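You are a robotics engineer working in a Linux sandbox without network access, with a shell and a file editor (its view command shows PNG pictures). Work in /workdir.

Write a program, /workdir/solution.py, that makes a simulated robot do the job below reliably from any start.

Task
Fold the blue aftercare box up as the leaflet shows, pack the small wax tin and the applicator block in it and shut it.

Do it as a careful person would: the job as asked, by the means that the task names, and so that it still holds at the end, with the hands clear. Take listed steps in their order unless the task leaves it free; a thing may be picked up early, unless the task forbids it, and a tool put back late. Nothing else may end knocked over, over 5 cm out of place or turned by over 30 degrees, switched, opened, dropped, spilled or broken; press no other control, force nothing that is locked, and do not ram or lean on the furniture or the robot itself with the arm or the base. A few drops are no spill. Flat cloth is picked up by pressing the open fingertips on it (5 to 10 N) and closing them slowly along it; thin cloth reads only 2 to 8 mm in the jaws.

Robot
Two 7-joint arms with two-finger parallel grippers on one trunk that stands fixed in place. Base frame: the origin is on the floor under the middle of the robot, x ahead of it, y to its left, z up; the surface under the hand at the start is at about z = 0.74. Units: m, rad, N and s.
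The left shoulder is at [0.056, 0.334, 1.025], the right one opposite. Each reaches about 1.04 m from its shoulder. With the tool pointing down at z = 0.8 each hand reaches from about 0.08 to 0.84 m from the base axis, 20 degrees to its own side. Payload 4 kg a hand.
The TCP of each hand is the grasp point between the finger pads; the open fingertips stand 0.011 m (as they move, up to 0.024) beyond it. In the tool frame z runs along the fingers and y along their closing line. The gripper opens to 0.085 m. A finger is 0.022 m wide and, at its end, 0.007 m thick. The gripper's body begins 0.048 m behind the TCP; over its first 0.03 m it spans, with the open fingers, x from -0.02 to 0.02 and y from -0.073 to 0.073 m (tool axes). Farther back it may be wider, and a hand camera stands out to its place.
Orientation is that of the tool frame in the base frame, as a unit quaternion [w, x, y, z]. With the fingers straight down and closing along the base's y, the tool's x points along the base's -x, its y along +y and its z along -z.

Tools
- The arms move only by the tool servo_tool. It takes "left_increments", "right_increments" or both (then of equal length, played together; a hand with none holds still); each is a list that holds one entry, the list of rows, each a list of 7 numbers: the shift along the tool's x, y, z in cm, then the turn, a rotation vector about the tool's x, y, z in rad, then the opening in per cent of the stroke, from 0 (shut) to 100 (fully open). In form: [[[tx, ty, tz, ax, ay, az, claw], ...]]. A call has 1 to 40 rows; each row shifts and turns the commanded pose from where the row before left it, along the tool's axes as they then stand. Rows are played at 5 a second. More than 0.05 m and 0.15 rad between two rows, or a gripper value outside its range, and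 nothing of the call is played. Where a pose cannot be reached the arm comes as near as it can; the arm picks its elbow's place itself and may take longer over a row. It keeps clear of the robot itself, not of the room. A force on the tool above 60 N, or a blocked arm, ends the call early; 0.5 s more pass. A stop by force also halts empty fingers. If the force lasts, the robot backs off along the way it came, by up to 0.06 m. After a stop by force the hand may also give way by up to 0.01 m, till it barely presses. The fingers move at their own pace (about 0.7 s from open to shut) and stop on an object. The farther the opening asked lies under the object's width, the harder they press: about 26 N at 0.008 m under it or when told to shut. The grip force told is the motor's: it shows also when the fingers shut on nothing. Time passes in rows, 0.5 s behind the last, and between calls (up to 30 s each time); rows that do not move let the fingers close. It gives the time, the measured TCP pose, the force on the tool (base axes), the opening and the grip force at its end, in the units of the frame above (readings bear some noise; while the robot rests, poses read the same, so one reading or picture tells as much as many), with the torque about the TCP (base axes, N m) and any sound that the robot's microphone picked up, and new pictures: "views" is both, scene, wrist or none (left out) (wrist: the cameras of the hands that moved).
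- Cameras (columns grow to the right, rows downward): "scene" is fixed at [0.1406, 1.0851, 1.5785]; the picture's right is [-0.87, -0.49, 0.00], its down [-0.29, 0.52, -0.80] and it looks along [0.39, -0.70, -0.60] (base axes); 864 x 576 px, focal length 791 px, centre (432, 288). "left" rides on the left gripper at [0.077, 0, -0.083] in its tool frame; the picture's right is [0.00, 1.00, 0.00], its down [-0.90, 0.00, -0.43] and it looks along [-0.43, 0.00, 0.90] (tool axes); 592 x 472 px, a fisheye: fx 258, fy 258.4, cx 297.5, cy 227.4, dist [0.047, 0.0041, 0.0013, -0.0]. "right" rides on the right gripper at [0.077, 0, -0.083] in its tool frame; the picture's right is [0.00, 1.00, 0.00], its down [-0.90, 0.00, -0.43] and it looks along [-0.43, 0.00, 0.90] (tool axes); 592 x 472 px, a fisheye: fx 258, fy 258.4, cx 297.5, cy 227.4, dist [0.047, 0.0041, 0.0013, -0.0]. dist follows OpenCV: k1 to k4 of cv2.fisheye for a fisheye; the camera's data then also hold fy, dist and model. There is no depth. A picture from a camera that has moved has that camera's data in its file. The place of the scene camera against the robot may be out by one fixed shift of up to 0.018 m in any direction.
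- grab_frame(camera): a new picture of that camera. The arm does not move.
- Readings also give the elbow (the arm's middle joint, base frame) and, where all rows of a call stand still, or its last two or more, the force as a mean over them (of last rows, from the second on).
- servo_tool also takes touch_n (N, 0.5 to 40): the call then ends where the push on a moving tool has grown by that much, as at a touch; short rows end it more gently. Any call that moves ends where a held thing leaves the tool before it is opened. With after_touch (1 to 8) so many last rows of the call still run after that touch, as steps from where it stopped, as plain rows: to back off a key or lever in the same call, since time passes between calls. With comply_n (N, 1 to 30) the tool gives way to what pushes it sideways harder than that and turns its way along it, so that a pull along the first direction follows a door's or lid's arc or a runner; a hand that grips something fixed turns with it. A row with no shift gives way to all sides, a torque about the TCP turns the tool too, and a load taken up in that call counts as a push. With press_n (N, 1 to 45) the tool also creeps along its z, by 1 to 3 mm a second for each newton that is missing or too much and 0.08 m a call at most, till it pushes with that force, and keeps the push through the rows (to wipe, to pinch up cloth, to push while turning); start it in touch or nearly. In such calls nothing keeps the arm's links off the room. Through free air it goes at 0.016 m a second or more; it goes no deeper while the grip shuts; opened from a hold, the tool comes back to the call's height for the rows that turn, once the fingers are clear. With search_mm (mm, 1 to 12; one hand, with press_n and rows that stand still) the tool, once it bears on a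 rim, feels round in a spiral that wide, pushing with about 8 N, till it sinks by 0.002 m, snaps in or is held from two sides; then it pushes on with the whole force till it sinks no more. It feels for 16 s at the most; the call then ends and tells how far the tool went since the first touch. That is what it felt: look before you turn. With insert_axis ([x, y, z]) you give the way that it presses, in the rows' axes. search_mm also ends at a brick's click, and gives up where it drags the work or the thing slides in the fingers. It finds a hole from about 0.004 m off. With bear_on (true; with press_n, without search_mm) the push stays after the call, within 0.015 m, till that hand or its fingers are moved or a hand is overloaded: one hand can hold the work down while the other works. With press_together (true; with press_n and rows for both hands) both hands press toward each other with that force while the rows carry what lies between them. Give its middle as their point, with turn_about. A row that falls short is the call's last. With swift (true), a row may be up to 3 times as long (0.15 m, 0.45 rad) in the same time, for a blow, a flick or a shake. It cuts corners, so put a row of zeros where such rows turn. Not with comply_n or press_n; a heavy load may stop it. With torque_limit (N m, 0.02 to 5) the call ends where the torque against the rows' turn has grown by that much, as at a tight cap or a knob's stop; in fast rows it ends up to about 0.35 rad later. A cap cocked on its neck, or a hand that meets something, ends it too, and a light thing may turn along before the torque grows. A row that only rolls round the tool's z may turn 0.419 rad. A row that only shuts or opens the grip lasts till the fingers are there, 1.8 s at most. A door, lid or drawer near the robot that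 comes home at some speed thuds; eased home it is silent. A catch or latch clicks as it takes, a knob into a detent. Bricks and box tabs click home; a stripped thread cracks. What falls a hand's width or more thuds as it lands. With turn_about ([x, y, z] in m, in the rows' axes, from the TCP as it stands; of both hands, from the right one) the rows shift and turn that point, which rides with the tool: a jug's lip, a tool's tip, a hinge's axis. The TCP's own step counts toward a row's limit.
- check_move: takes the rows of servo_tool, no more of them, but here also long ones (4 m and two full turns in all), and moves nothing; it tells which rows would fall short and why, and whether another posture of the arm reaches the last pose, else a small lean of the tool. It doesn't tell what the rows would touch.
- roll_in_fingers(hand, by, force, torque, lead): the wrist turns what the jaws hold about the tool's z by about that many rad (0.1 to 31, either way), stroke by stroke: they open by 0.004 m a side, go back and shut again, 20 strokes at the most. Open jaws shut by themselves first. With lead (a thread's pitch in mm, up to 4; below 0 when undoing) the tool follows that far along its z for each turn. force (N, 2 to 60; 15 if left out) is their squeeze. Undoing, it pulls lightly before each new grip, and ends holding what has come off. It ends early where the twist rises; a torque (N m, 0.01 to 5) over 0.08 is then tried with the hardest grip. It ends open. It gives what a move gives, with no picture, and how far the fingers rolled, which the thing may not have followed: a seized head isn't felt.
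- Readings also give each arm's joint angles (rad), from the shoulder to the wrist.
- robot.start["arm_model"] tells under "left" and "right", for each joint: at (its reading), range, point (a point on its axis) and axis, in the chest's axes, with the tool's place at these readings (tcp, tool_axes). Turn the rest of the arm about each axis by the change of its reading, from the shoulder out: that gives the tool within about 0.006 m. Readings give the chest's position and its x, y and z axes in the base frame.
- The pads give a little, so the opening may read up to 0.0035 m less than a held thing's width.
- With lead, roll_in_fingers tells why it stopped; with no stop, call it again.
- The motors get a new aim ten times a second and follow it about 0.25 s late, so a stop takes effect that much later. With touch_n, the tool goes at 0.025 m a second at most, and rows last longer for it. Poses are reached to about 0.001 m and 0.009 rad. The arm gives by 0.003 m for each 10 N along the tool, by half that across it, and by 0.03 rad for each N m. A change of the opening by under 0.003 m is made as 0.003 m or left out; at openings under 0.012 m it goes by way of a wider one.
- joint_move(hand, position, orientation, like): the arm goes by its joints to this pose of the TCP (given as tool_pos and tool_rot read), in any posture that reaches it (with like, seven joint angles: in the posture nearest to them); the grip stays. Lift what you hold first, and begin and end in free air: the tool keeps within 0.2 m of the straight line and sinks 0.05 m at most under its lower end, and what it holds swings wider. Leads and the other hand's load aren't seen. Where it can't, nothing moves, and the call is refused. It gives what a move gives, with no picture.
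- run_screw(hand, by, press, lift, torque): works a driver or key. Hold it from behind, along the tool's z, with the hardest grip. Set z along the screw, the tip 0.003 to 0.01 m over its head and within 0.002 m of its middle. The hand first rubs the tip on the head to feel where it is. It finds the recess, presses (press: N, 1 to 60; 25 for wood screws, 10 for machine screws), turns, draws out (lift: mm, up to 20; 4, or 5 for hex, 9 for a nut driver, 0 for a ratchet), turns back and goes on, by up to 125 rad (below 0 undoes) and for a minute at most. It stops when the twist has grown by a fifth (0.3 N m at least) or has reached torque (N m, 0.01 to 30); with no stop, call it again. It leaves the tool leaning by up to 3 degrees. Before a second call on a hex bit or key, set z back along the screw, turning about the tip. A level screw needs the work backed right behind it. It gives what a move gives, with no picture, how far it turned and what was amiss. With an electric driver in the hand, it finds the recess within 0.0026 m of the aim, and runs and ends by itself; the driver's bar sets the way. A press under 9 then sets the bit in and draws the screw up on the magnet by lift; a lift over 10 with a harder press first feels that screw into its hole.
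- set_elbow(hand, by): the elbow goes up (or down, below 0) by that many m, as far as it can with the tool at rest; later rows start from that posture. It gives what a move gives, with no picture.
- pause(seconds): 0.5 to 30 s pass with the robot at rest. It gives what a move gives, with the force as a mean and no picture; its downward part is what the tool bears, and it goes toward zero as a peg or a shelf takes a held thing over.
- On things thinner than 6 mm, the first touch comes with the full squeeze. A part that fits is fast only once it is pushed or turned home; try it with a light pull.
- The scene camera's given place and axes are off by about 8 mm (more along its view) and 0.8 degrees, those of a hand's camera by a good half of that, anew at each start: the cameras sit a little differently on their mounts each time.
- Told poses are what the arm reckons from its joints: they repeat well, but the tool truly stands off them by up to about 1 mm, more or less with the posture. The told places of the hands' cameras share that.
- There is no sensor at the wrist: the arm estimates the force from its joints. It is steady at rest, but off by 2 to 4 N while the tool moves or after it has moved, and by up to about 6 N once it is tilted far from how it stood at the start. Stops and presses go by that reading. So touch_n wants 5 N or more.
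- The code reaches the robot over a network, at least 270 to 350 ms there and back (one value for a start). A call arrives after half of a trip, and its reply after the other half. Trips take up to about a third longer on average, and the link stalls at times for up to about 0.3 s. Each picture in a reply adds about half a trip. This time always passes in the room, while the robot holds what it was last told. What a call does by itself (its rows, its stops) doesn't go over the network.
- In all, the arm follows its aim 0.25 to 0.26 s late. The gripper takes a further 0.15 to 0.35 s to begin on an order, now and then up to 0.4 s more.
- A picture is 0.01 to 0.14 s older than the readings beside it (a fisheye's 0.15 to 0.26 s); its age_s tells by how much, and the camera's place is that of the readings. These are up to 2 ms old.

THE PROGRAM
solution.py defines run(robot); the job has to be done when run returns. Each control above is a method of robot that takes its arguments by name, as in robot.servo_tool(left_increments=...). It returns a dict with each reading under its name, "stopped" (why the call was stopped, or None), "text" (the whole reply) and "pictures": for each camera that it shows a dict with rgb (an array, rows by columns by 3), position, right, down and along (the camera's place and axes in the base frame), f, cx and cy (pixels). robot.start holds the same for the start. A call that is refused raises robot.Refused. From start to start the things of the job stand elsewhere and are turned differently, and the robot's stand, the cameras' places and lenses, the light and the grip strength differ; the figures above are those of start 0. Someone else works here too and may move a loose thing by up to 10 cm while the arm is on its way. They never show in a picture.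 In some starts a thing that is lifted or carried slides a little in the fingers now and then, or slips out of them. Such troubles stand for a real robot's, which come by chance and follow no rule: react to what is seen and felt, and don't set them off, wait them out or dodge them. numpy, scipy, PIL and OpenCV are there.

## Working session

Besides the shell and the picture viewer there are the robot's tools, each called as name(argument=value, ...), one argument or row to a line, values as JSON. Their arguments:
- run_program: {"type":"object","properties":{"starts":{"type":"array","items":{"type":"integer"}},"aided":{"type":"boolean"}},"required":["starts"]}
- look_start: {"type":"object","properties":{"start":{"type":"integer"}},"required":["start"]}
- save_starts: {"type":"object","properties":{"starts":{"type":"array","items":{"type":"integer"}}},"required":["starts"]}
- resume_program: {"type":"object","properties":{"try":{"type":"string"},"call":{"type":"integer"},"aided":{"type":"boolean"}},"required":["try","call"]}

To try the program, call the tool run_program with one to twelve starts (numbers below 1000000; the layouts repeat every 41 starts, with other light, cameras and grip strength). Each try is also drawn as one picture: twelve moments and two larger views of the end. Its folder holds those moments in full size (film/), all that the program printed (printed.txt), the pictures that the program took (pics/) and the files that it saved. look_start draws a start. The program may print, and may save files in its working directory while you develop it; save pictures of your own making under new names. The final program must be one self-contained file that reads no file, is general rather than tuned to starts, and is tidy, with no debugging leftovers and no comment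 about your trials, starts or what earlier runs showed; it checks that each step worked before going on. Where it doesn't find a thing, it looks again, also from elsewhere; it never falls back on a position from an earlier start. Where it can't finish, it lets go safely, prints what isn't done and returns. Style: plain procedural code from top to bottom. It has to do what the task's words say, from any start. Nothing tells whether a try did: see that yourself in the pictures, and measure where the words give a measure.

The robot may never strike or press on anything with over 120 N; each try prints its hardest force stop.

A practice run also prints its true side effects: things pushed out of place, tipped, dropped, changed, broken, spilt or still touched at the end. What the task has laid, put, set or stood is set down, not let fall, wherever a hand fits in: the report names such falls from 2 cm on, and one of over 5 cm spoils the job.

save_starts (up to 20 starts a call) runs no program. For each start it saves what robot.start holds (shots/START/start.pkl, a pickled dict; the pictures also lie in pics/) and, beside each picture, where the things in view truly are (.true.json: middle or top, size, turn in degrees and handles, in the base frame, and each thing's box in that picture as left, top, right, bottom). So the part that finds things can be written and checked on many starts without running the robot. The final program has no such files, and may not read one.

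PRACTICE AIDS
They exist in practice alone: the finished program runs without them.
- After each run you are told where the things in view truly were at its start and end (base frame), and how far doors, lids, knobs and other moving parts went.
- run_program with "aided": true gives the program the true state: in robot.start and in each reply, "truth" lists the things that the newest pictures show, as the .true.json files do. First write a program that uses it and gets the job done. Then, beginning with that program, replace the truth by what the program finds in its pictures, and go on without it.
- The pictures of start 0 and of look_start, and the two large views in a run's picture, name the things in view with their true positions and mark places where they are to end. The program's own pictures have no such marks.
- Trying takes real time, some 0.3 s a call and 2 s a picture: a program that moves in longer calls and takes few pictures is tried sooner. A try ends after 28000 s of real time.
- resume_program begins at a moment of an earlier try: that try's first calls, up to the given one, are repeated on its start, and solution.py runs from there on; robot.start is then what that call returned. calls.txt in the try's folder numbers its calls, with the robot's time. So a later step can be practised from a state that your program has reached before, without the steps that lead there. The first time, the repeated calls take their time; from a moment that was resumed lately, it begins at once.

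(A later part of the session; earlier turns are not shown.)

```bash
cd /workdir && sed -n 1050,1577p solution.py
```

```text
                      if np.linalg.norm(way - place, axis=1).min() < RADIUS[name] + 10]
        if not in_the_way:
            break
        name = max(in_the_way, key=lambda key: np.linalg.norm(room.things[key] - box.origin[:2]))
        hand = take(name, *hover_over(name))
        carry(hand, name, to_box((*free_spot(name, hand, way), TABLE)))
        set_down(hand, name)
    else:
        raise Trouble('there is no room for the blank')
    slide_box(spot, yaw)

    views = []
    for front, back in (
            (at((0, -80, 170), outward(B), 85), at((0, 220, 170), outward(F), 85)),
            (at((-75, -55, 110), ACROSS, 85), at((-75, 175, 110), ACROSS, 85)),
            (at((0, -30, 90), outward(F, 20), 0), at((0, 130, 150), outward(B, 10), 0))):
        views += views_of(play({F: [above(F, 170), front, STAY, STAY], B: [above(B, 170), back, STAY, STAY]},
                               views='wrist'))
    if not find_blank(views):
        raise Trouble('the blank did not lie still')
    room.workplace = spot, yaw


# ---------------------------------------------------------------- folding the tray

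WALLS = [('side', s) for s in SIDES]
WINGS = [('wing', s) for s in SIDES]


def view_from(hand, height, pose):
    """Pictures from a pose over the box; an arm that arrives there twisted is unwound first."""
    views = watch(hand, above(hand, height), pose)
    if not is_twisted(hand):
        return views
    rise(hand)
    unwind(hand)
    return watch(hand, pose)


def examine(hand, height, pose, creases):
    """Inspect the box from a pose or, failing that, from higher up and to one side."""
    (point, rot, gap), before = pose, box.origin
    views = view_from(hand, height, pose)
    try:
        inspect(views, *creases)
    except Trouble:
        inspect(view_from(hand, height, (point + (20, 0, 45), rot, gap)), *creases)
    if arms.holder and np.linalg.norm(box.origin - before) > 18:
        raise Trouble('the box has moved from under the hand')


def overlook(hand, *creases):
    examine(hand, 100, at((0, end_of(hand) * 90, 140), outward(hand, 8), 0), creases)


def put_back(slack):
    """If the open box has strayed from where both arms reach it, draw it back by its near side."""
    if room.workplace is None or box.angle.get('lid', 0) > 45:
        return
    spot, yaw = room.workplace
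    if np.linalg.norm(spot - box.origin[:2]) < slack and abs(wrap(yaw - heading(box.axes[:, 0]))) < slack / 4:
        return
    clear_hands()
    if box.angle.get(WALLS[0], 0) < 70:
        return slide_box(spot, yaw)
    stand_aside(B)
    overlook(F, *WALLS)
    go(F, at((-78, -10, 120), outward(F), 36), at((-78, -10, 22), outward(F), 36), *jaws(0), step=20)
    if not holds(F):
        raise Trouble('the side of the box did not come into the fingers')
    box.origin, box.axes = vec(*spot, TABLE), rz(yaw) @ mirror()
    go(F, at((-78, -10, 22), outward(F), 0), STAY, step=8)
    go(F, *jaws(36), above(F, 140), step=15)


def lift_edge(hand, rot, spot, edge, inward, length, angle, push=14, squeeze=19):
    """Press a finger's pad against a cut edge that lies on the table and swing the panel up."""
    def pad(inset, height, gap=36):
        return at((*(edge + inset * inward), height), rot, gap, spot * vec(1, gap / 40, 1))

    dig = (box.axes @ (*inward, 0))[0] * push / 8  # pushing away from the robot drives the tip down
    holding = aimed(arms.holder)
    go(hand, pad(-9, 65), pad(-9, 10), STAY, pad(-9, 3), pad(-9, -3), STAY, STAY, step=25)
    level = np.clip(yielded(hand)[2] - 2.5, 1.4, 3)
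    for _ in range(3):
        play({hand: [pad(-9, level), pad(-4, level), pad(-2, level), pad(0.5, level), pad(push, level + dig), STAY],
              arms.holder: [STAY] * 7 + [(holding - (push - 8) * vec(*inward, 0), None, None)]}, step=3)
        give = min(-yielded(hand)[:2] @ inward + 1.5, push + 5)
        if level < 1.6 and give > push + 0.5:  # the table's own edge stops the finger short of the card
            back, level = [pad(-9, level)], 2.4
        elif give < 3.5:
            back, level = [pad(push, 9), pad(-9, 9)], level - 1.2
        else:
            break
        play({hand: [*back, pad(-9, level), STAY], arms.holder: [(holding, None, None)]}, step=6)
    else:
        raise Trouble('the finger did not catch the edge')
    arc = []
    for a in (1, 2, 3, 4, *np.linspace(6, angle, 15)):
        radius = length - min(give, squeeze) * (1 - max(0, a - 30) / 80)
        arc.append(pad(push - give + length - radius * cos(a) + min(3, a / 10),
                       level + dig + min(a / 3, 4) - max(0, a - 20) / 10 + radius * sin(a), 40))
    play({hand: [*arc, STAY], arms.holder: [STAY] * 15 + [(holding, None, None)]}, step=12)


def lift_side(s):
    rot, spot = outward(B, 18, 9 * s), (11, 20 * s, 0)
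    go(B, at((s * 135, 45, 90), rot, 40, spot))
    lift_edge(B, rot, spot, vec(s * 127.5, 15), vec(-s, 0), 51, 78)
    go(B, at((s * 137, 15, 52), rot, 40, spot), step=12)


def bend_side(s):
    """Card springs back by about half, so a crease that is to stand upright is bent nearly double."""
    rot, spot = outward(B, 20, 12 * s), (11, -7 * s, 0)

    def push(a):
        return at((s * (76.5 + 37 * cos(a) + 1.5 * sin(a)), 50, 1.5 + 37 * sin(a) - 1.5 * cos(a)), rot, 0, spot)

    go(B, at((s * 135, 50, 75), rot, 0, spot), STAY, at((s * 135, 50, 8), rot, 0, spot), step=25)
    go(B, *map(push, np.linspace(15, 163 + 3 * s, 17)), *dwell(11), *map(push, range(150, 64, -12)), step=12)
    box.angle.update({('side', s): 87, ('ear', s, -1): -14, ('ear', s, 1): -14})


def fold_sides():
    overlook(B, *WALLS)
    hold_floor(F, -5, 35, 28)
    for _ in range(8):
        overlook(B, *WALLS)
        low = [s for s in SIDES if box.angle['side', s] < 80]
        if not low:
            return let_go(F, 40)
        (lift_side if box.angle['side', low[0]] < 20 else bend_side)(low[0])
    raise Trouble('a side does not stand')


def fold_ear(hand, s):
    e, side = end_of(hand), box.angle['side', s]

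    def push(a, height=14):
        normal = vec(s * cos(a), e * sin(a))
        point = vec(s * (76.5 + 13 * cos(side)), e * 78.2) + 45 * vec(-s * sin(a), e * cos(a))
        point += normal * (1.5 + abs(normal) @ (8, 11))
        return at((*point, height), outward(hand, 14, -s * np.clip((a - 95) / 3, 0, 20)), 0)

    first = box.angle['ear', s, e] - 25 - 0.8 * max(0, 85 - side)
    go(hand, above(hand, 100), push(first, 75), push(first), step=25)
    go(hand, *map(push, np.linspace(first, 163, 18)), *dwell(7), *map(push, np.linspace(150, 62, 8)),
       push(62, 75), step=14)
    box.angle['ear', s, e] = 88


def fold_ears(hand):
    holder = F if hand == B else B
    ears = [('ear', s, end_of(hand)) for s in SIDES]
    overlook(hand, *WALLS, *ears)
    hold_floor(holder, end_of(holder) * 38, 30, 22)
    for _ in range(3):
        overlook(hand, *WALLS, *ears)
        loose = [ear for ear in ears if box.angle[ear] < 78]
        if not loose:
            return
        for ear in loose:
            fold_ear(hand, ear[1])
    raise Trouble('an ear does not stay folded in')


def fold_back_ears():
    fold_ears(B)
    let_go(F, 90)


def fold_front_ears():
    fold_ears(F)


def raise_front():
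    """Stand the end panel up, take it, and swing the front wall up with it."""
    if arms.holder != B:
        overlook(F, 'front', 'inner')
        hold_floor(B, 38, 30, 22)
    if box.angle.get('front', 0) > 25:
        return
    rot, spot = rx(9) @ ACROSS, (0, 20, 0)

    def carry(a, gap=0):
        return at((0, -81.5 - 54.4 * cos(a), 29 + 53 * sin(a)), rot, gap)

    go(F, at((0, -196, 110), outward(F, 8), 40), at((0, -196, 80), rot, 40, spot))
    lift_edge(F, rot, spot, vec(0, -188), vec(0, 1), 51, 84)
    go(F, at((0, -139, 29), rot, 40, spot), at((0, -139, 29), rot, 20, (0, 10, 0)), carry(0), *jaws(0), step=8)
    if opening(F) < 1.5:
        raise Trouble('the end panel did not come up')
    go(F, *map(carry, range(5, 91, 5)), *dwell(4))
    if opening(F) < 1.5:
        raise Trouble('the end panel slipped out of the fingers')
    go(F, *map(carry, (80, 70, 60)))
    go(F, *jaws(30), at((0, -109, 115), rot, 30), step=15)
    box.angle.update(front=50, inner=22)


def roll_over():
    """F rolls the end panel over the ears till it holds the doubled front wall."""
    def roll(front, fold):
        """A fingertip curls up if it is shoved along the card, so it keeps to one spot of the panel."""
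        point = vec(33, -81.6, 1.5) + rx(-front) @ (vec(0, -57, 0) + rx(-fold) @ (0, -41, 0))
        gap = 4 + 41 * sin(max(fold, 90))
        return at(point, rx(np.interp(fold, (45, 90, 165), (25, 14, 0))) @ ACROSS, gap, (0, -gap / 2, 0))

    def outer_finger(y, z, lean, gap):
        return at((33, y, z), rx(lean) @ ACROSS, gap, (0, gap / 2, 0))

    rest = np.clip(box.angle.get('top', 0) + box.angle['inner'], 20, 90)
    if rest < 60:
        go(F, above(F, 130), at((33, -180, 130), rx(25) @ ACROSS, 45), roll(25, rest), step=25)
        lift = [roll(front, rest) for front in range(30, 91, 10)]
    else:
        go(F, above(F, 130), outer_finger(-150, 110, 30, 80), outer_finger(-145, 28, 30, 80), step=25)
        lift = [outer_finger(*pose) for pose in np.linspace((-85, 38, 30, 80), (-87, 42, 45, 47), 10)]
    go(F, *lift, *[roll(90, a) for a in np.arange(rest, 105, 8)],
       *[roll(90, a) for a in (110, 120, 128, 135) for _ in range(3)], at((33, -69, 12), ACROSS, 33), STAY, step=7)
    for _ in range(4):
        go(F, at((33, -73, 11), ACROSS, 24), at((33, -78.4, 11), ACROSS, 9), *jaws(0), STAY, step=3)
        if opening(F) < 13:
            break
        go(F, at((33, opening(F) / 2 - 84, 11), ACROSS, opening(F) + 6), *dwell(1), step=3)
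    if not 7 < opening(F) < 13:
        raise Trouble('the end panel did not roll over')


def press_tabs():
    """B presses across the top of the doubled wall while F eases its grip, so that the tabs find their slots."""
    def finger(y, z, gap=0):
        return at((-59, y, z), rz(-25) @ outward(B, 0, -21), gap, (0, -7, 0))

    let_go(B, 90)
    go(B, finger(38, 90))
    arms.clicks = 0
    for push in (42, 46, 50, 54):
        go(B, finger(-77, 80), finger(-77, 62))
        bear(B, push)
        for gap in (14, 0, 14, 0):
            if arms.clicks < 2:
                go(F, *jaws(gap))
        let_go(B, 100)
        if arms.clicks >= 2:
            break
    go(B, finger(38, 90), finger(120, 170, 40))
    go(F, *jaws(30), above(F, 110), step=15)
    if arms.clicks < 2:
        raise Trouble('the tabs did not click home')


def lock_front():
    if arms.holder != B:
        overlook(F, *WALLS, 'front', 'inner')
        hold_floor(B, 38, 30, 22)
    try:
        roll_over()
        box.angle.update({'front': 90, 'top': 80, 'inner': 98, **dict.fromkeys(WALLS, 88)})
        press_tabs()
    except Trouble:
        box.angle.update(front=50, top=30, inner=68)
        raise
    box.angle.update({'front': 90, 'top': 92, 'inner': 88, **dict.fromkeys(WALLS, 90),
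                      ('ear', -1, -1): 90, ('ear', 1, -1): 90})


# ---------------------------------------------------------------- folding the lid

RESTING = (31, 14)  # about where the back wall and the lid stay by themselves once raised


def lid_grip(back, lid, gap=0, along=138):
    """B on the middle of the lid's end, its fingers along the lid."""
    return at(on_lid(back, lid, 0, along, 0), rx(back + lid - 90) @ ACROSS, gap)


def swing_lid(start, end):
    return [lid_grip(*angles) for angles in np.linspace(start, end, 12)]


def hold_tray(*creases):
    """F holds the tray down and B looks at the lid."""
    over_lid = at((-70, 190, 230), ACROSS, 85)
    if arms.holder != F:
        examine(B, 250, over_lid, creases)
        hold_floor(F, -32, 25, 22)
    examine(B, 250, over_lid, creases)


def raise_back():
    hold_tray('back', 'lid')
    if box.angle['back'] + box.angle['lid'] < 6:
        rot, spot = rx(-9) @ ACROSS, (0, -20, 0)
        lift_edge(B, rot, spot, vec(0, 327.5), vec(0, -1), 195, 45, push=9, squeeze=4.5)
        go(B, *[at(on_lid(0, a, 0, along, 0), rot, 40, spot) for a, along in ((35, 194), (28, 220))], step=12)
    rot = rx(-45) @ ACROSS

    def under(lid, along, gap):
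        return at(on_lid(0, lid, 0, along, -2), rot, gap, (0, -gap / 2, 0))

    go(B, under(25, 235, 85), under(3.5, 215, 85), under(3.5, 183, 85), under(15, 182, 85), under(25, 175, 60),
       under(35, 160, 40), under(45, 138, 30), under(45, 138, 15), lid_grip(0, 45), *jaws(0), step=15)
    if opening(B) < 1.5:
        raise Trouble('the lid did not come into the fingers')
    go(B, *swing_lid((0, 45), (88, 2)), *dwell(1), *swing_lid((88, 2), RESTING))
    if opening(B) < 1.5:
        raise Trouble('the lid slipped out of the fingers')
    go(B, *jaws(60), lid_grip(*RESTING, 60, 230))
    box.angle['back'], box.angle['lid'] = RESTING


def see_lid(*creases):
    """The angles of the back wall and the lid; if these have sunk too low to be taken, they are raised."""
    hold_tray('back', 'lid', *creases)
    if box.angle['back'] + box.angle['lid'] < 28:
        raise_back()
        hold_tray('back', 'lid', *creases)
    return box.angle['back'], box.angle['lid']


def break_wing(s, back, lid):
    """B takes a wing from its end and rolls it about its crease."""
    def roll(a, gap=0, along=108):
        point = on_lid(back, lid, s * (72 + 26 * cos(a)), along, 26 * sin(a))
        return at(point, rx(back + lid - 90) @ rz(-s * a) @ ACROSS, gap)

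    go(B, roll(0, 70, 235), roll(0, 70), *jaws(0), STAY)
    if opening(B) < 1.5:
        raise Trouble('a wing did not come into the fingers')
    go(B, *map(roll, range(7, 113, 7)), STAY, *map(roll, range(104, 55, -8)))
    go(B, *jaws(20), roll(56, 20, 235))
    box.angle['wing', s] = 56


def bend_wing(s, back, lid):
    """F presses a wing over against the lid that B holds."""
    def touch(x, off, tilt=8):
        return at(on_lid(back, lid, s * x, 112, off), rx(back + lid) @ ry(s * tilt) @ outward(F, -12), 0,
                  (-11, 7 * s, 0))

    def push(a):
        radius = 28 + max(0, a - 130) / 8
        return touch(72 + radius * cos(a) + 1.5 * sin(a), radius * sin(a) - 1.5 * cos(a))

    go(F, touch(110, 65, 4), touch(110, 18))
    go(F, *map(push, np.linspace(40, 174, 18)), *dwell(8), *map(push, range(160, 69, -15)), touch(92, 70, 0),
       step=12)
    box.angle['wing', s] = 90


def fold_wings():
    rest, upright = see_lid(*WINGS), (73, 17)
    for s in SIDES:
        if box.angle['wing', s] < 40:
            break_wing(s, rest[0] + 2, rest[1] + 2)
            rest = see_lid(*WINGS)
    go(B, lid_grip(*rest, 75, 235), lid_grip(*rest, 75), *jaws(0), STAY)
    if opening(B) < 1.5:
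        raise Trouble('the lid did not come into the fingers')
    go(B, *swing_lid(rest, upright), STAY)
    let_go(F, 95)
    go(F, at((0, -60, 130), outward(F, 40), 0), at((0, -10, 160), outward(F, 78), 0))
    for s in SIDES:
        if box.angle['wing', s] < 85:
            bend_wing(s, *upright)
    go(F, at((0, -40, 140), outward(F, 60), 0))
    go(B, *swing_lid(upright, RESTING))
    go(B, *jaws(50), lid_grip(*RESTING, 50, 235))
    box.angle['back'], box.angle['lid'] = RESTING
    hold_tray('back', 'lid', *WINGS)
    if min(box.angle[wing] for wing in WINGS) < 85:
        raise Trouble('a wing does not stay folded')


def fold_flap():
    """Fold the flap only a little past square: its spring is what will keep the lid shut."""
    if arms.holder != F:
        see_lid('flap')

    def grip(back, lid, flap, gap=0, out=13):
        point = on_lid(back, lid, 0, 153, 0) + rx(back + lid + flap) @ (0, out, 0)
        return at(point, rx(back + lid + flap - 90) @ ACROSS, gap)

    start = [box.angle.get(name, 0) for name in ('back', 'lid', 'flap')]
    folded, raised, rest = (12, 18, 100), (52, 14, 55), (*RESTING, 55)
    go(B, grip(*start, 70, 80), grip(*start, 70), *jaws(0), STAY)
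    if opening(B) < 1.5:
        raise Trouble('the flap did not come into the fingers')
    go(B, *[grip(*a) for a in np.linspace(start, folded, 15)], STAY, STAY,
       *[grip(*a) for a in np.linspace(folded, raised, 8)], *[grip(*a) for a in np.linspace(raised, rest, 5)])
    go(B, *jaws(30), grip(*rest, 30, 70))
    box.angle['flap'] = 55
    hold_tray('back', 'lid', 'flap')
    if box.angle['flap'] < 35:
        raise Trouble('the flap does not stay folded')
    clear_hands()


# ---------------------------------------------------------------- packing

def is_packed(name, place, yaw):
    """Whether the thing lies where the flap, the wings and the fingers all get past it."""
    x, y, _ = abs(to_box((*place, TABLE)) - PACKED_AT[name])
    return x < 18 and y < 8 and (name == 'tin' or abs(wrap(yaw - heading(box.axes[:, 0]), 180)) < 20)


def look_at_box():
    play({hand: [above(hand, 230)] for hand in (F, B)})
    paths = {F: [at((0, -110, 215), outward(F, 10), 70), at((0, -110, 150), outward(F, 10), 70), STAY, STAY],
             B: [at((-70, 150, 230), ACROSS, 85), STAY, STAY]}
    inspect(views_of(play(paths, views='wrist')), 'back', 'lid')


def pack(name):
    look_at_box()
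    hand, place, yaw = hover_over(name)
    if is_packed(name, place, yaw):
        return
    hand = take(name, hand, place, yaw)
    taken_from = measured(hand)[0]
    rot = ACROSS if name == 'block' else outward(hand) @ rz(180)
    try:
        for _ in range(3):
            inspect(carry(hand, name, PACKED_AT[name], rot))
            if np.linalg.norm((aimed(hand) - PACKED_AT[name])[:2]) < 4:
                break
        seen = set_down(hand, name)
    except Trouble:
        if holds(hand):
            carry(hand, name, to_box(taken_from))
        raise
    if not is_packed(name, *seen):
        raise Trouble(f'the {name} does not lie well in the box')


def pack_tin():
    pack('tin')


def pack_block():
    pack('block')


# ---------------------------------------------------------------- shutting

def straddle(lid):
    """B's rear finger stays behind the back wall while its front finger pushes the lid to this angle."""
    rear = vec(0, 81.5, 40)
    front = min((on_lid(90, lid, 0, along, -1.5) for along in np.arange(60, 100, 0.25)),
                key=lambda point: abs(np.linalg.norm(point - rear) - 86))
    return at(rear, rx(-heading((rear[1] - front[1], front[2] - rear[2]))) @ ACROSS, 85, (0, -42.5, 0))


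def tuck_flap(bend):
    """F bends the flap in and leads it behind the front wall while B lowers the lid; tell if it went in."""
    def fingertips(y, z):
        return at((0, y, z), outward(F, 42), 0, HEEL)

    def tuck(lid, flap):
        crease = on_lid(90, lid, 0, 153, 0)
        return fingertips(*(crease + rx(90 + lid + flap) @ (0, min(28, crease[2] - 69), -1.5))[1:])

    go(F, fingertips(-130, 155), fingertips(-84, 152), STAY)
    go(F, fingertips(-84, 124), *[tuck(60, flap) for flap in (75, 86, 96, 106)], STAY, step=6)
    lids = np.linspace(60, 79, 12)
    flaps = np.interp(lids, (60, 69, 74, 79), (106, bend, bend, 100))
    play({B: list(map(straddle, lids)), F: list(map(tuck, lids, flaps))})
    view, = watch(F, fingertips(-100, 72), fingertips(-125, 120), at((-70, -85, 160), ACROSS, 0))
    outside = to_base([[(x, -94, 62) for x in range(-40, 41, 10)]])
    return np.median(sample(view.blue, project(view, outside))) < 0.1


def shut():
    def stop(y, z):
        return at((0, y, z), outward(F, 42), 70, HEEL)

    def behind(y, z, lean):
        return at((0, y, z), rx(-lean) @ ACROSS, 85, (0, -42.5, 0))

    look_at_box()
    go(F, stop(-105, 80), stop(-95, 45), stop(-86, 45), step=20)
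    go(B, behind(365, 200, 40), behind(365, 15, 50), STAY)
    go(B, behind(230, 15, 55), behind(150, 18, 60), behind(108, 20, 64), behind(94, 28, 62), straddle(60), STAY, step=12)
    go(F, stop(-125, 55))
    for bend in (112, 120, 128):
        if tuck_flap(bend):
            break
        go(B, *map(straddle, range(76, 59, -4)))
    else:
        raise Trouble('the flap did not go in behind the front wall')
    go(B, *map(straddle, range(80, 92)), STAY)
    go(F, at((0, -90, 130), outward(F, 20), 0, TOE))
    go(F, *[at((0, -55, z), outward(F, 20), 0, TOE) for z in (75, 60, 56, 53, 52)], *dwell(10), step=12)
    go(B, (aimed(B) + (0, 12, 10), None, None), (aimed(B) + (0, 20, 50), None, None), step=6)
    let_go(F, 110)
    box.angle.update(back=89, lid=92, flap=88)
    look_at_box()
    if box.angle['lid'] < 80:
        raise Trouble('the lid does not stay down')


STEPS = (('set the blank out', set_out), ('fold up the sides', fold_sides),
         ('fold in the back ears', fold_back_ears), ('fold in the front ears', fold_front_ears),
         ('raise the front wall', raise_front), ('roll the front wall over and lock it', lock_front),
         ('raise the back wall', raise_back), ('fold the wings', fold_wings), ('fold the flap', fold_flap),
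         ('pack the tin', pack_tin), ('pack the block', pack_block), ('shut the lid', shut))


def run(robot):
    arms.robot, arms.reading = robot, robot.start
    arms.aim = {hand: (*measured(hand), min(85, opening(hand))) for hand in SHOULDER}
    for number, (task, step) in enumerate(STEPS):
        slack = 25
        for _ in range(TRIES):
            try:
                put_back(slack)
                step()
                break
            except (Trouble, ValueError, cv2.error) as trouble:
                print(f'Trying to {task}: {trouble}')
                slack = 8 if 'out of reach' in str(trouble) else 25
                clear_hands()
        else:
            print('Not done:', '; '.join(name for name, _ in STEPS[number:]))
            return
    print('The box is folded, packed and shut.')
```

```bash
cd /workdir && args=""; for d in runs/107_start*; do s=${d##*start}; n=$(ls $d/pics/*_left.png | tail -2 | head -1 | xargs basename | cut -d_ -f1); 
python3 - "$d" <<'E'
import sys,glob,os
d=sys.argv[1]
L={os.path.basename(f)[:3] for f in glob.glob(d+'/pics/*_left.png')}; R={os.path.basename(f)[:3] for f in glob.glob(d+'/pics/*_right.png')}
print(d, sorted(L&R)[-2:])
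E
done
cat > dev/packed.py <<'E'
import sys,glob,os
from PIL import Image, ImageDraw
run=sys.argv[1]; which=int(sys.argv[2])
ds=sorted(glob.glob(f'/workdir/runs/{run}_start*'))
w,h=330,215
M=Image.new('RGB',(w*6,h*((len(ds)+2)//3)))
for k,d in enumerate(ds):
    L={os.path.basename(f)[:3] for f in glob.glob(d+'/pics/*_left.png')}; R={os.path.basename(f)[:3] for f in glob.glob(d+'/pics/*_right.png')}
    n=sorted(L&R)[which]
    for j,c in enumerate(('left','right')):
        i=Image.open(f'{d}/pics/{n}_{c}.png').convert('RGB').crop((66,20,526,320)).resize((w,h),Image.LANCZOS).point(lambda v:int(255*(v/255)**0.75))
        ImageDraw.Draw(i).text((3,3),f"{d.split('start')[-1]} {n} {c}",fill=(255,255,0)); M.paste(i,((k%3*2+j)*w,k//3*h))
M.save('/workdir/dev/m.png')
E
python3 dev/packed.py 107 -2
```

```text
runs/107_start2035 ['246', '263']
runs/107_start2036 ['229', '247']
runs/107_start2037 ['216', '233']
runs/107_start2038 ['222', '240']
runs/107_start2039 ['248', '265']
runs/107_start2040 ['219', '237']
runs/107_start2041 ['222', '239']
runs/107_start2042 ['226', '243']
runs/107_start2043 ['212', '230']
runs/107_start2044 ['221', '239']
runs/107_start2056 ['233', '250']
runs/107_start2061 ['260', '278']
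```

View /workdir/dev/m.png

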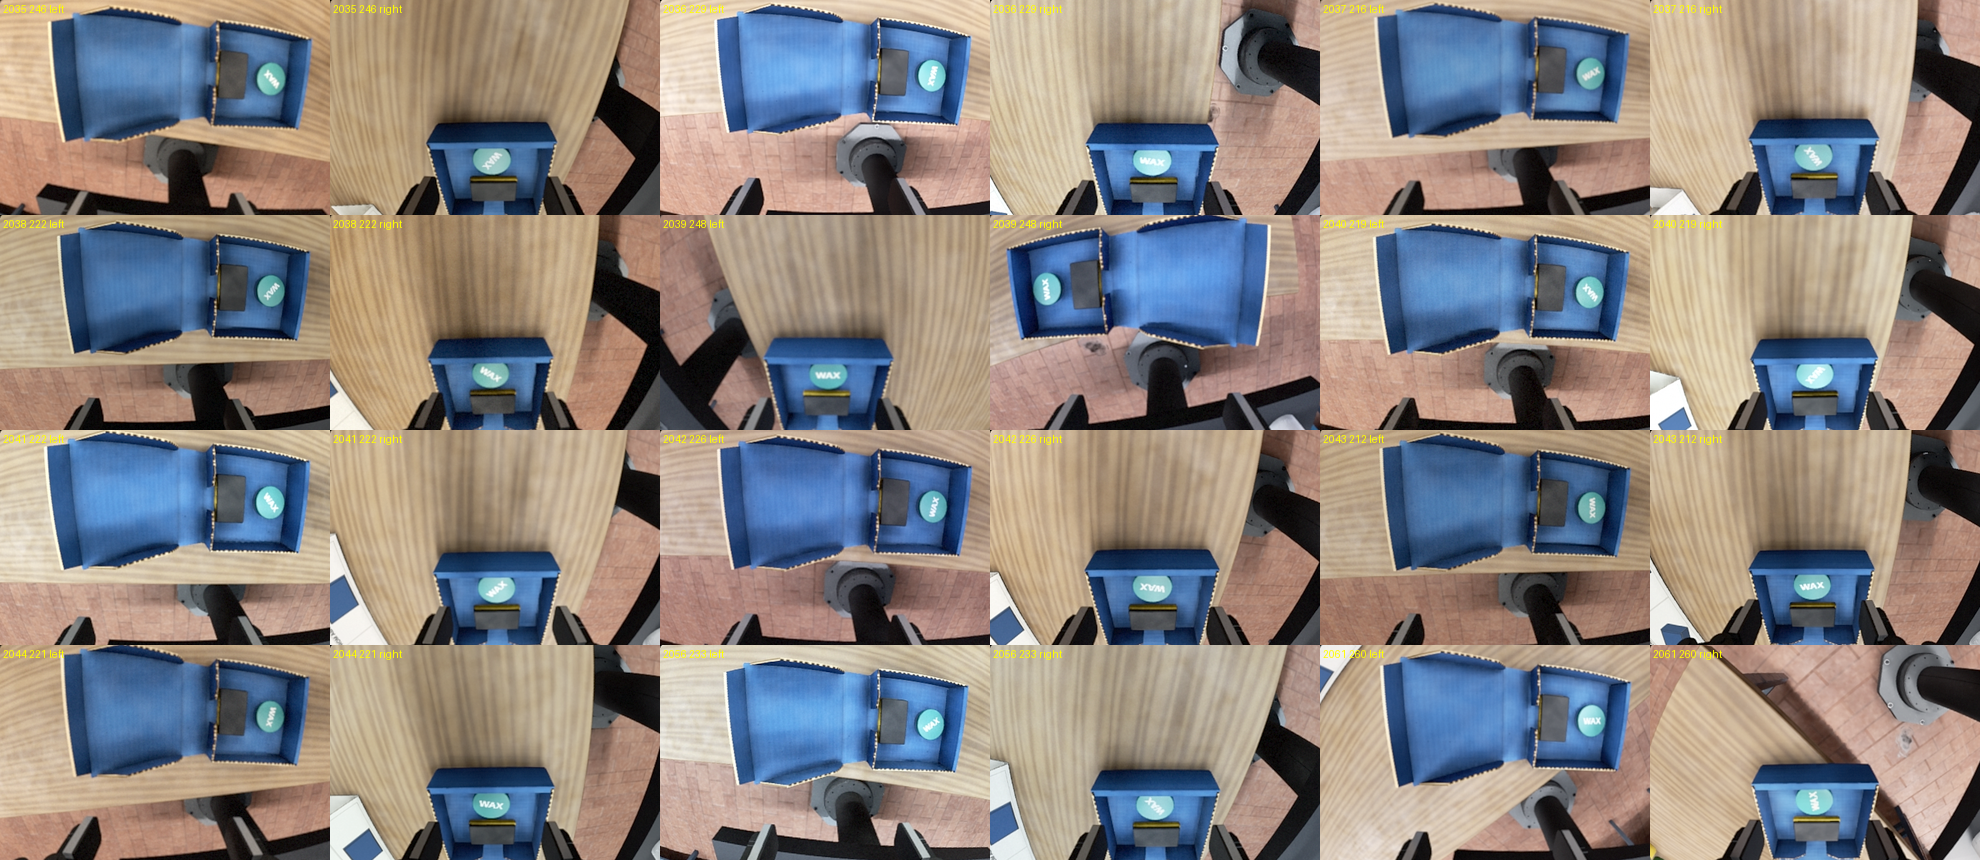

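```bash
cd /workdir && python3 dev/packed.py 107 -1
```

```text
(no output)
```

View /workdir/dev/m.png

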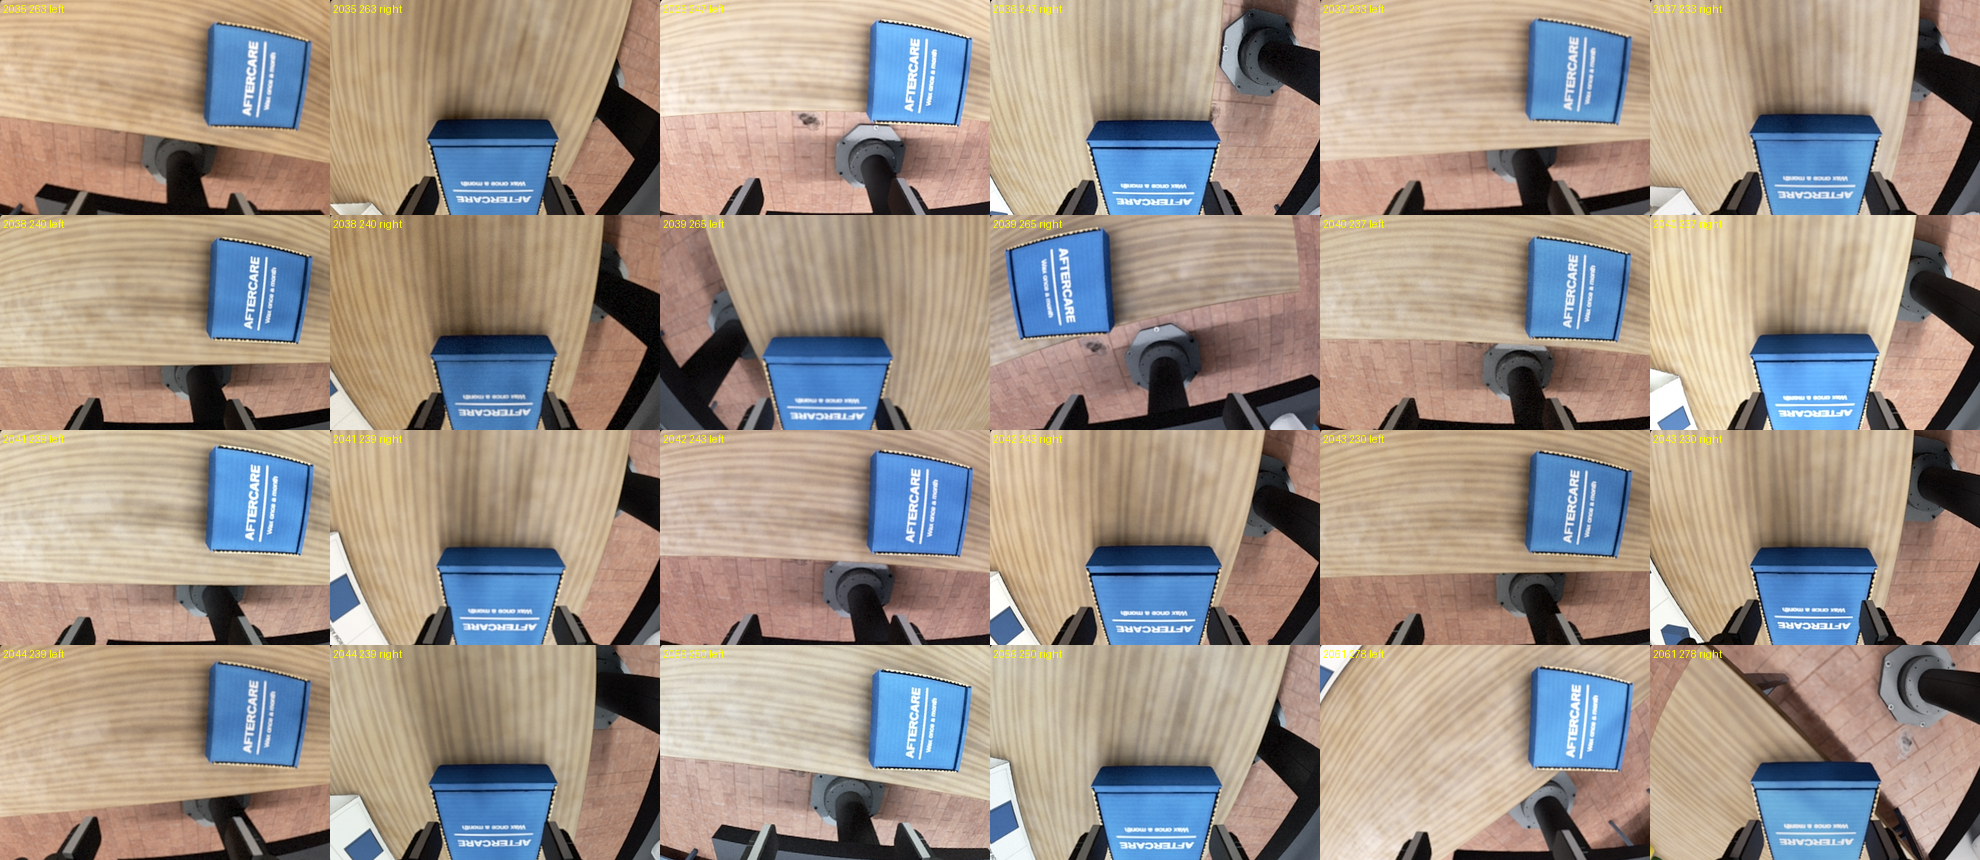

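run_program(
  starts=[2014,2024,2026,2027,2032,2045,2046,2047,2048,2049,2050,2051],
)

```text
start 2014: the program ran to its end; ended at 785 s after 203 calls; force stops 0; side effects: none; picture: runs/108_start2014/film.png
truly, at the start (base frame, m): blue aftercare box middle [0.638, 0.133, 0.741], turned 24.0 degrees; small wax tin middle [0.59, -0.123, 0.749], turned 62.0 degrees; blue aftercare box inside top [0.637, 0.135, 0.743], turned 24.0 degrees; applicator block middle [0.748, -0.128, 0.749], turned 90.0 degrees; blue aftercare box left lid wing middle [0.469, 0.292, 0.741], turned to 0.0 degrees (shut 90.0, open 0.0); blue aftercare box left back ear middle [0.501, 0.191, 0.741], turned to 0.0 degrees (shut 90.0, open 0.0); blue aftercare box lid middle [0.554, 0.325, 0.741], turned to 0.0 degrees (shut 90.0, open 0.0); blue aftercare box back wall middle [0.595, 0.232, 0.741], turned to -0.0 degrees (shut 90.0, open 0.0); blue aftercare box lid flap middle [0.515, 0.415, 0.741], turned to 0.0 degrees (shut 90.0, open 0.0); blue aftercare box left side middle [0.544, 0.093, 0.741], turned to -0.0 degrees (shut 90.0, open 0.0); blue aftercare box right lid wing middle [0.637, 0.365, 0.741], turned to 0.0 degrees (shut 90.0, open 0.0); blue aftercare box right back ear middle [0.688, 0.272, 0.741], turned to 0.0 degrees (shut 90.0, open 0.0); blue aftercare box right side middle [0.731, 0.174, 0.741], turned to -0.0 degrees (shut 90.0, open 0.0); blue aftercare box left front ear middle [0.587, -0.006, 0.741], turned to -0.0 degrees (shut 90.0, open 0.0); blue aftercare box front wall middle [0.68, 0.035, 0.741], turned to -0.0 degrees (shut 90.0, open 0.0); blue aftercare box wall top middle [0.692, 0.009, 0.741], turned to -0.0 degrees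 (shut 90.0, open 0.0)
truly, at the end (base frame, m): blue aftercare box middle [0.554, 0.134, 0.741], turned 2.0 degrees; blue aftercare box inside top [0.554, 0.135, 0.743], turned 2.0 degrees; blue aftercare box wall top middle [0.557, 0.055, 0.793], turned to 87.0 degrees (shut 90.0, open 0.0); blue aftercare box front wall middle [0.557, 0.052, 0.767], turned to 89.4 degrees (shut 90.0, open 0.0); blue aftercare box inner wall middle [0.557, 0.059, 0.768], turned to 92.2 degrees (shut 90.0, open 0.0); blue aftercare box lid flap middle [0.556, 0.064, 0.769], turned to 86.3 degrees (shut 90.0, open 0.0); blue aftercare box lid middle [0.554, 0.141, 0.791], turned to 93.4 degrees (shut 90.0, open 0.0); blue aftercare box left lid wing middle [0.484, 0.135, 0.771], turned to 97.1 degrees (shut 90.0, open 0.0); blue aftercare box right lid wing middle [0.624, 0.14, 0.771], turned to 94.9 degrees (shut 90.0, open 0.0); blue aftercare box right side middle [0.631, 0.136, 0.767], turned to 89.4 degrees (shut 90.0, open 0.0); blue aftercare box left side middle [0.477, 0.131, 0.767], turned to 89.4 degrees (shut 90.0, open 0.0); blue aftercare box back wall middle [0.551, 0.216, 0.767], turned to 87.6 degrees (shut 90.0, open 0.0)
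truly, parts that move: blue aftercare box left lid wing turns from 90 (shut) to 0 (open) degrees: 0 at the start, 0 to 164.2 on the way, 97.1 at the end; blue aftercare box left back ear turns from 90 (shut) to 0 (open) degrees: 0 at the start, -29.6 to 157.9 on the way, 89.6 at the end; blue aftercare box lid turns from 90 (shut) to 0 (open) degrees: 0 at the start, 0 to 93.4 on the way, 93.4 at the end; blue aftercare box back wall turns from 90 (shut) to 0 (open) degrees: -0 at the start, -0.6 to 90.6 on the way, 87.6 at the end; blue aftercare box lid flap turns from 90 (shut) to 0 (open) degrees: 0 at the start, -1.2 to 99.2 on the way, 86.3 at the end; blue aftercare box left side turns from 90 (shut) to 0 (open) degrees: -0 at the start, -0 to 147.3 on the way, 89.4 at the end; blue aftercare box right lid wing turns from 90 (shut) to 0 (open) degrees: 0 at the start, 0 to 160.2 on the way, 94.9 at the end; blue aftercare box right back ear turns from 90 (shut) to 0 (open) degrees: 0 at the start, -24.7 to 156.8 on the way, 89.6 at the end
The box is folded, packed and shut.

start 2024: the program ran to its end; ended at 777 s after 205 calls; force stops 0; side effects: none; picture: runs/108_start2024/film.png
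truly, at the start (base frame, m): blue aftercare box middle [0.57, 0.059, 0.741], turned 40.0 degrees; small wax tin middle [0.646, -0.201, 0.749], turned 47.0 degrees; blue aftercare box inside top [0.569, 0.06, 0.743], turned 40.0 degrees; applicator block middle [0.472, -0.144, 0.749], turned 158.0 degrees; blue aftercare box back wall middle [0.5, 0.141, 0.741], turned to -0.0 degrees (shut 90.0, open 0.0); blue aftercare box right back ear middle [0.578, 0.206, 0.741], turned to 0.0 degrees (shut 90.0, open 0.0); blue aftercare box left back ear middle [0.423, 0.074, 0.741], turned to 0.0 degrees (shut 90.0, open 0.0); blue aftercare box lid middle [0.434, 0.218, 0.741], turned to -0.0 degrees (shut 90.0, open 0.0); blue aftercare box right side middle [0.648, 0.125, 0.741], turned to -0.0 degrees (shut 90.0, open 0.0); blue aftercare box right lid wing middle [0.502, 0.28, 0.741], turned to 0.0 degrees (shut 90.0, open 0.0); blue aftercare box left side middle [0.492, -0.007, 0.741], turned to -0.0 degrees (shut 90.0, open 0.0); blue aftercare box left lid wing middle [0.362, 0.161, 0.741], turned to 0.0 degrees (shut 90.0, open 0.0); blue aftercare box front wall middle [0.639, -0.023, 0.741], turned to -0.0 degrees (shut 90.0, open 0.0); blue aftercare box right front ear middle [0.717, 0.043, 0.741], turned to -0.0 degrees (shut 90.0, open 0.0); blue aftercare box lid flap middle [0.371, 0.293, 0.741], turned to 0.0 degrees (shut 90.0, open 0.0); blue aftercare box wall top middle [0.658, -0.045, 0.741], turned to -0.0 degrees (shut 90.0, open 0.0)
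truly, at the end (base frame, m): blue aftercare box inside top [0.493, -0.001, 0.743], turned 6.0 degrees; blue aftercare box wall top middle [0.502, -0.081, 0.793], turned to 87.3 degrees (shut 90.0, open 0.0); blue aftercare box front wall middle [0.502, -0.084, 0.767], turned to 89.4 degrees (shut 90.0, open 0.0); blue aftercare box inner wall middle [0.501, -0.077, 0.768], turned to 91.9 degrees (shut 90.0, open 0.0); blue aftercare box lid flap middle [0.501, -0.073, 0.766], turned to 85.5 degrees (shut 90.0, open 0.0); blue aftercare box lid middle [0.492, 0.004, 0.79], turned to 94.3 degrees (shut 90.0, open 0.0); blue aftercare box right lid wing middle [0.562, 0.009, 0.77], turned to 94.4 degrees (shut 90.0, open 0.0); blue aftercare box left lid wing middle [0.423, -0.006, 0.77], turned to 95.2 degrees (shut 90.0, open 0.0); blue aftercare box right side middle [0.569, 0.006, 0.767], turned to 89.6 degrees (shut 90.0, open 0.0); blue aftercare box left side middle [0.417, -0.012, 0.767], turned to 89.6 degrees (shut 90.0, open 0.0); blue aftercare box back wall middle [0.484, 0.079, 0.767], turned to 87.7 degrees (shut 90.0, open 0.0)
truly, parts that move: blue aftercare box back wall turns from 90 (shut) to 0 (open) degrees: -0 at the start, -1.4 to 90.5 on the way, 87.7 at the end; blue aftercare box right back ear turns from 90 (shut) to 0 (open) degrees: 0 at the start, -27.8 to 156.7 on the way, 89.6 at the end; blue aftercare box left back ear turns from 90 (shut) to 0 (open) degrees: 0 at the start, -27.9 to 157.3 on the way, 89.6 at the end; blue aftercare box lid turns from 90 (shut) to 0 (open) degrees: -0 at the start, -0.4 to 94.3 on the way, 94.3 at the end; blue aftercare box right side turns from 90 (shut) to 0 (open) degrees: -0 at the start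, -0 to 146.4 on the way, 89.6 at the end; blue aftercare box right lid wing turns from 90 (shut) to 0 (open) degrees: 0 at the start, 0 to 159.4 on the way, 94.4 at the end; blue aftercare box left side turns from 90 (shut) to 0 (open) degrees: -0 at the start, -0 to 146.8 on the way, 89.6 at the end; blue aftercare box left lid wing turns from 90 (shut) to 0 (open) degrees: 0 at the start, 0 to 160.8 on the way, 95.2 at the end
The box is folded, packed and shut.

start 2026: the program ran to its end; ended at 769 s after 200 calls; force stops 0; side effects: none; picture: runs/108_start2026/film.png
truly, at the start (base frame, m): blue aftercare box middle [0.619, 0.323, 0.741], turned 161.0 degrees; small wax tin middle [0.5, -0.127, 0.749], turned -17.0 degrees; blue aftercare box inside top [0.618, 0.322, 0.743], turned 161.0 degrees; applicator block middle [0.633, -0.135, 0.749], turned -20.0 degrees; blue aftercare box right back ear middle [0.487, 0.256, 0.741], turned to 0.0 degrees (shut 90.0, open 0.0); blue aftercare box right side middle [0.522, 0.357, 0.741], turned to -0.0 degrees (shut 90.0, open 0.0); blue aftercare box back wall middle [0.583, 0.222, 0.741], turned to -0.0 degrees (shut 90.0, open 0.0); blue aftercare box right lid wing middle [0.462, 0.153, 0.741], turned to 0.0 degrees (shut 90.0, open 0.0); blue aftercare box right front ear middle [0.558, 0.458, 0.741], turned to -0.0 degrees (shut 90.0, open 0.0); blue aftercare box lid middle [0.549, 0.126, 0.741], turned to 0.0 degrees (shut 90.0, open 0.0); blue aftercare box front wall middle [0.654, 0.424, 0.741], turned to -0.0 degrees (shut 90.0, open 0.0); blue aftercare box left back ear middle [0.68, 0.189, 0.741], turned to 0.0 degrees (shut 90.0, open 0.0); blue aftercare box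 left side middle [0.715, 0.289, 0.741], turned to -0.0 degrees (shut 90.0, open 0.0); blue aftercare box lid flap middle [0.517, 0.034, 0.741], turned to 0.0 degrees (shut 90.0, open 0.0); blue aftercare box wall top middle [0.664, 0.452, 0.741], turned to -0.0 degrees (shut 90.0, open 0.0); blue aftercare box left lid wing middle [0.635, 0.092, 0.741], turned to 0.0 degrees (shut 90.0, open 0.0)
truly, at the end (base frame, m): blue aftercare box inside top [0.473, 0.202, 0.743], turned 168.0 degrees; blue aftercare box wall top middle [0.49, 0.281, 0.793], turned to 85.2 degrees (shut 90.0, open 0.0); blue aftercare box lid flap middle [0.488, 0.273, 0.771], turned to 86.9 degrees (shut 90.0, open 0.0); blue aftercare box front wall middle [0.491, 0.284, 0.767], turned to 89.5 degrees (shut 90.0, open 0.0); blue aftercare box inner wall middle [0.489, 0.277, 0.768], turned to 93.9 degrees (shut 90.0, open 0.0); blue aftercare box lid middle [0.472, 0.197, 0.792], turned to 92.8 degrees (shut 90.0, open 0.0); blue aftercare box left lid wing middle [0.541, 0.185, 0.772], turned to 97.0 degrees (shut 90.0, open 0.0); blue aftercare box right lid wing middle [0.404, 0.215, 0.772], turned to 96.8 degrees (shut 90.0, open 0.0); blue aftercare box left side middle [0.548, 0.188, 0.767], turned to 89.3 degrees (shut 90.0, open 0.0); blue aftercare box right side middle [0.398, 0.22, 0.767], turned to 89.3 degrees (shut 90.0, open 0.0); blue aftercare box back wall middle [0.456, 0.123, 0.767], turned to 87.6 degrees (shut 90.0, open 0.0)
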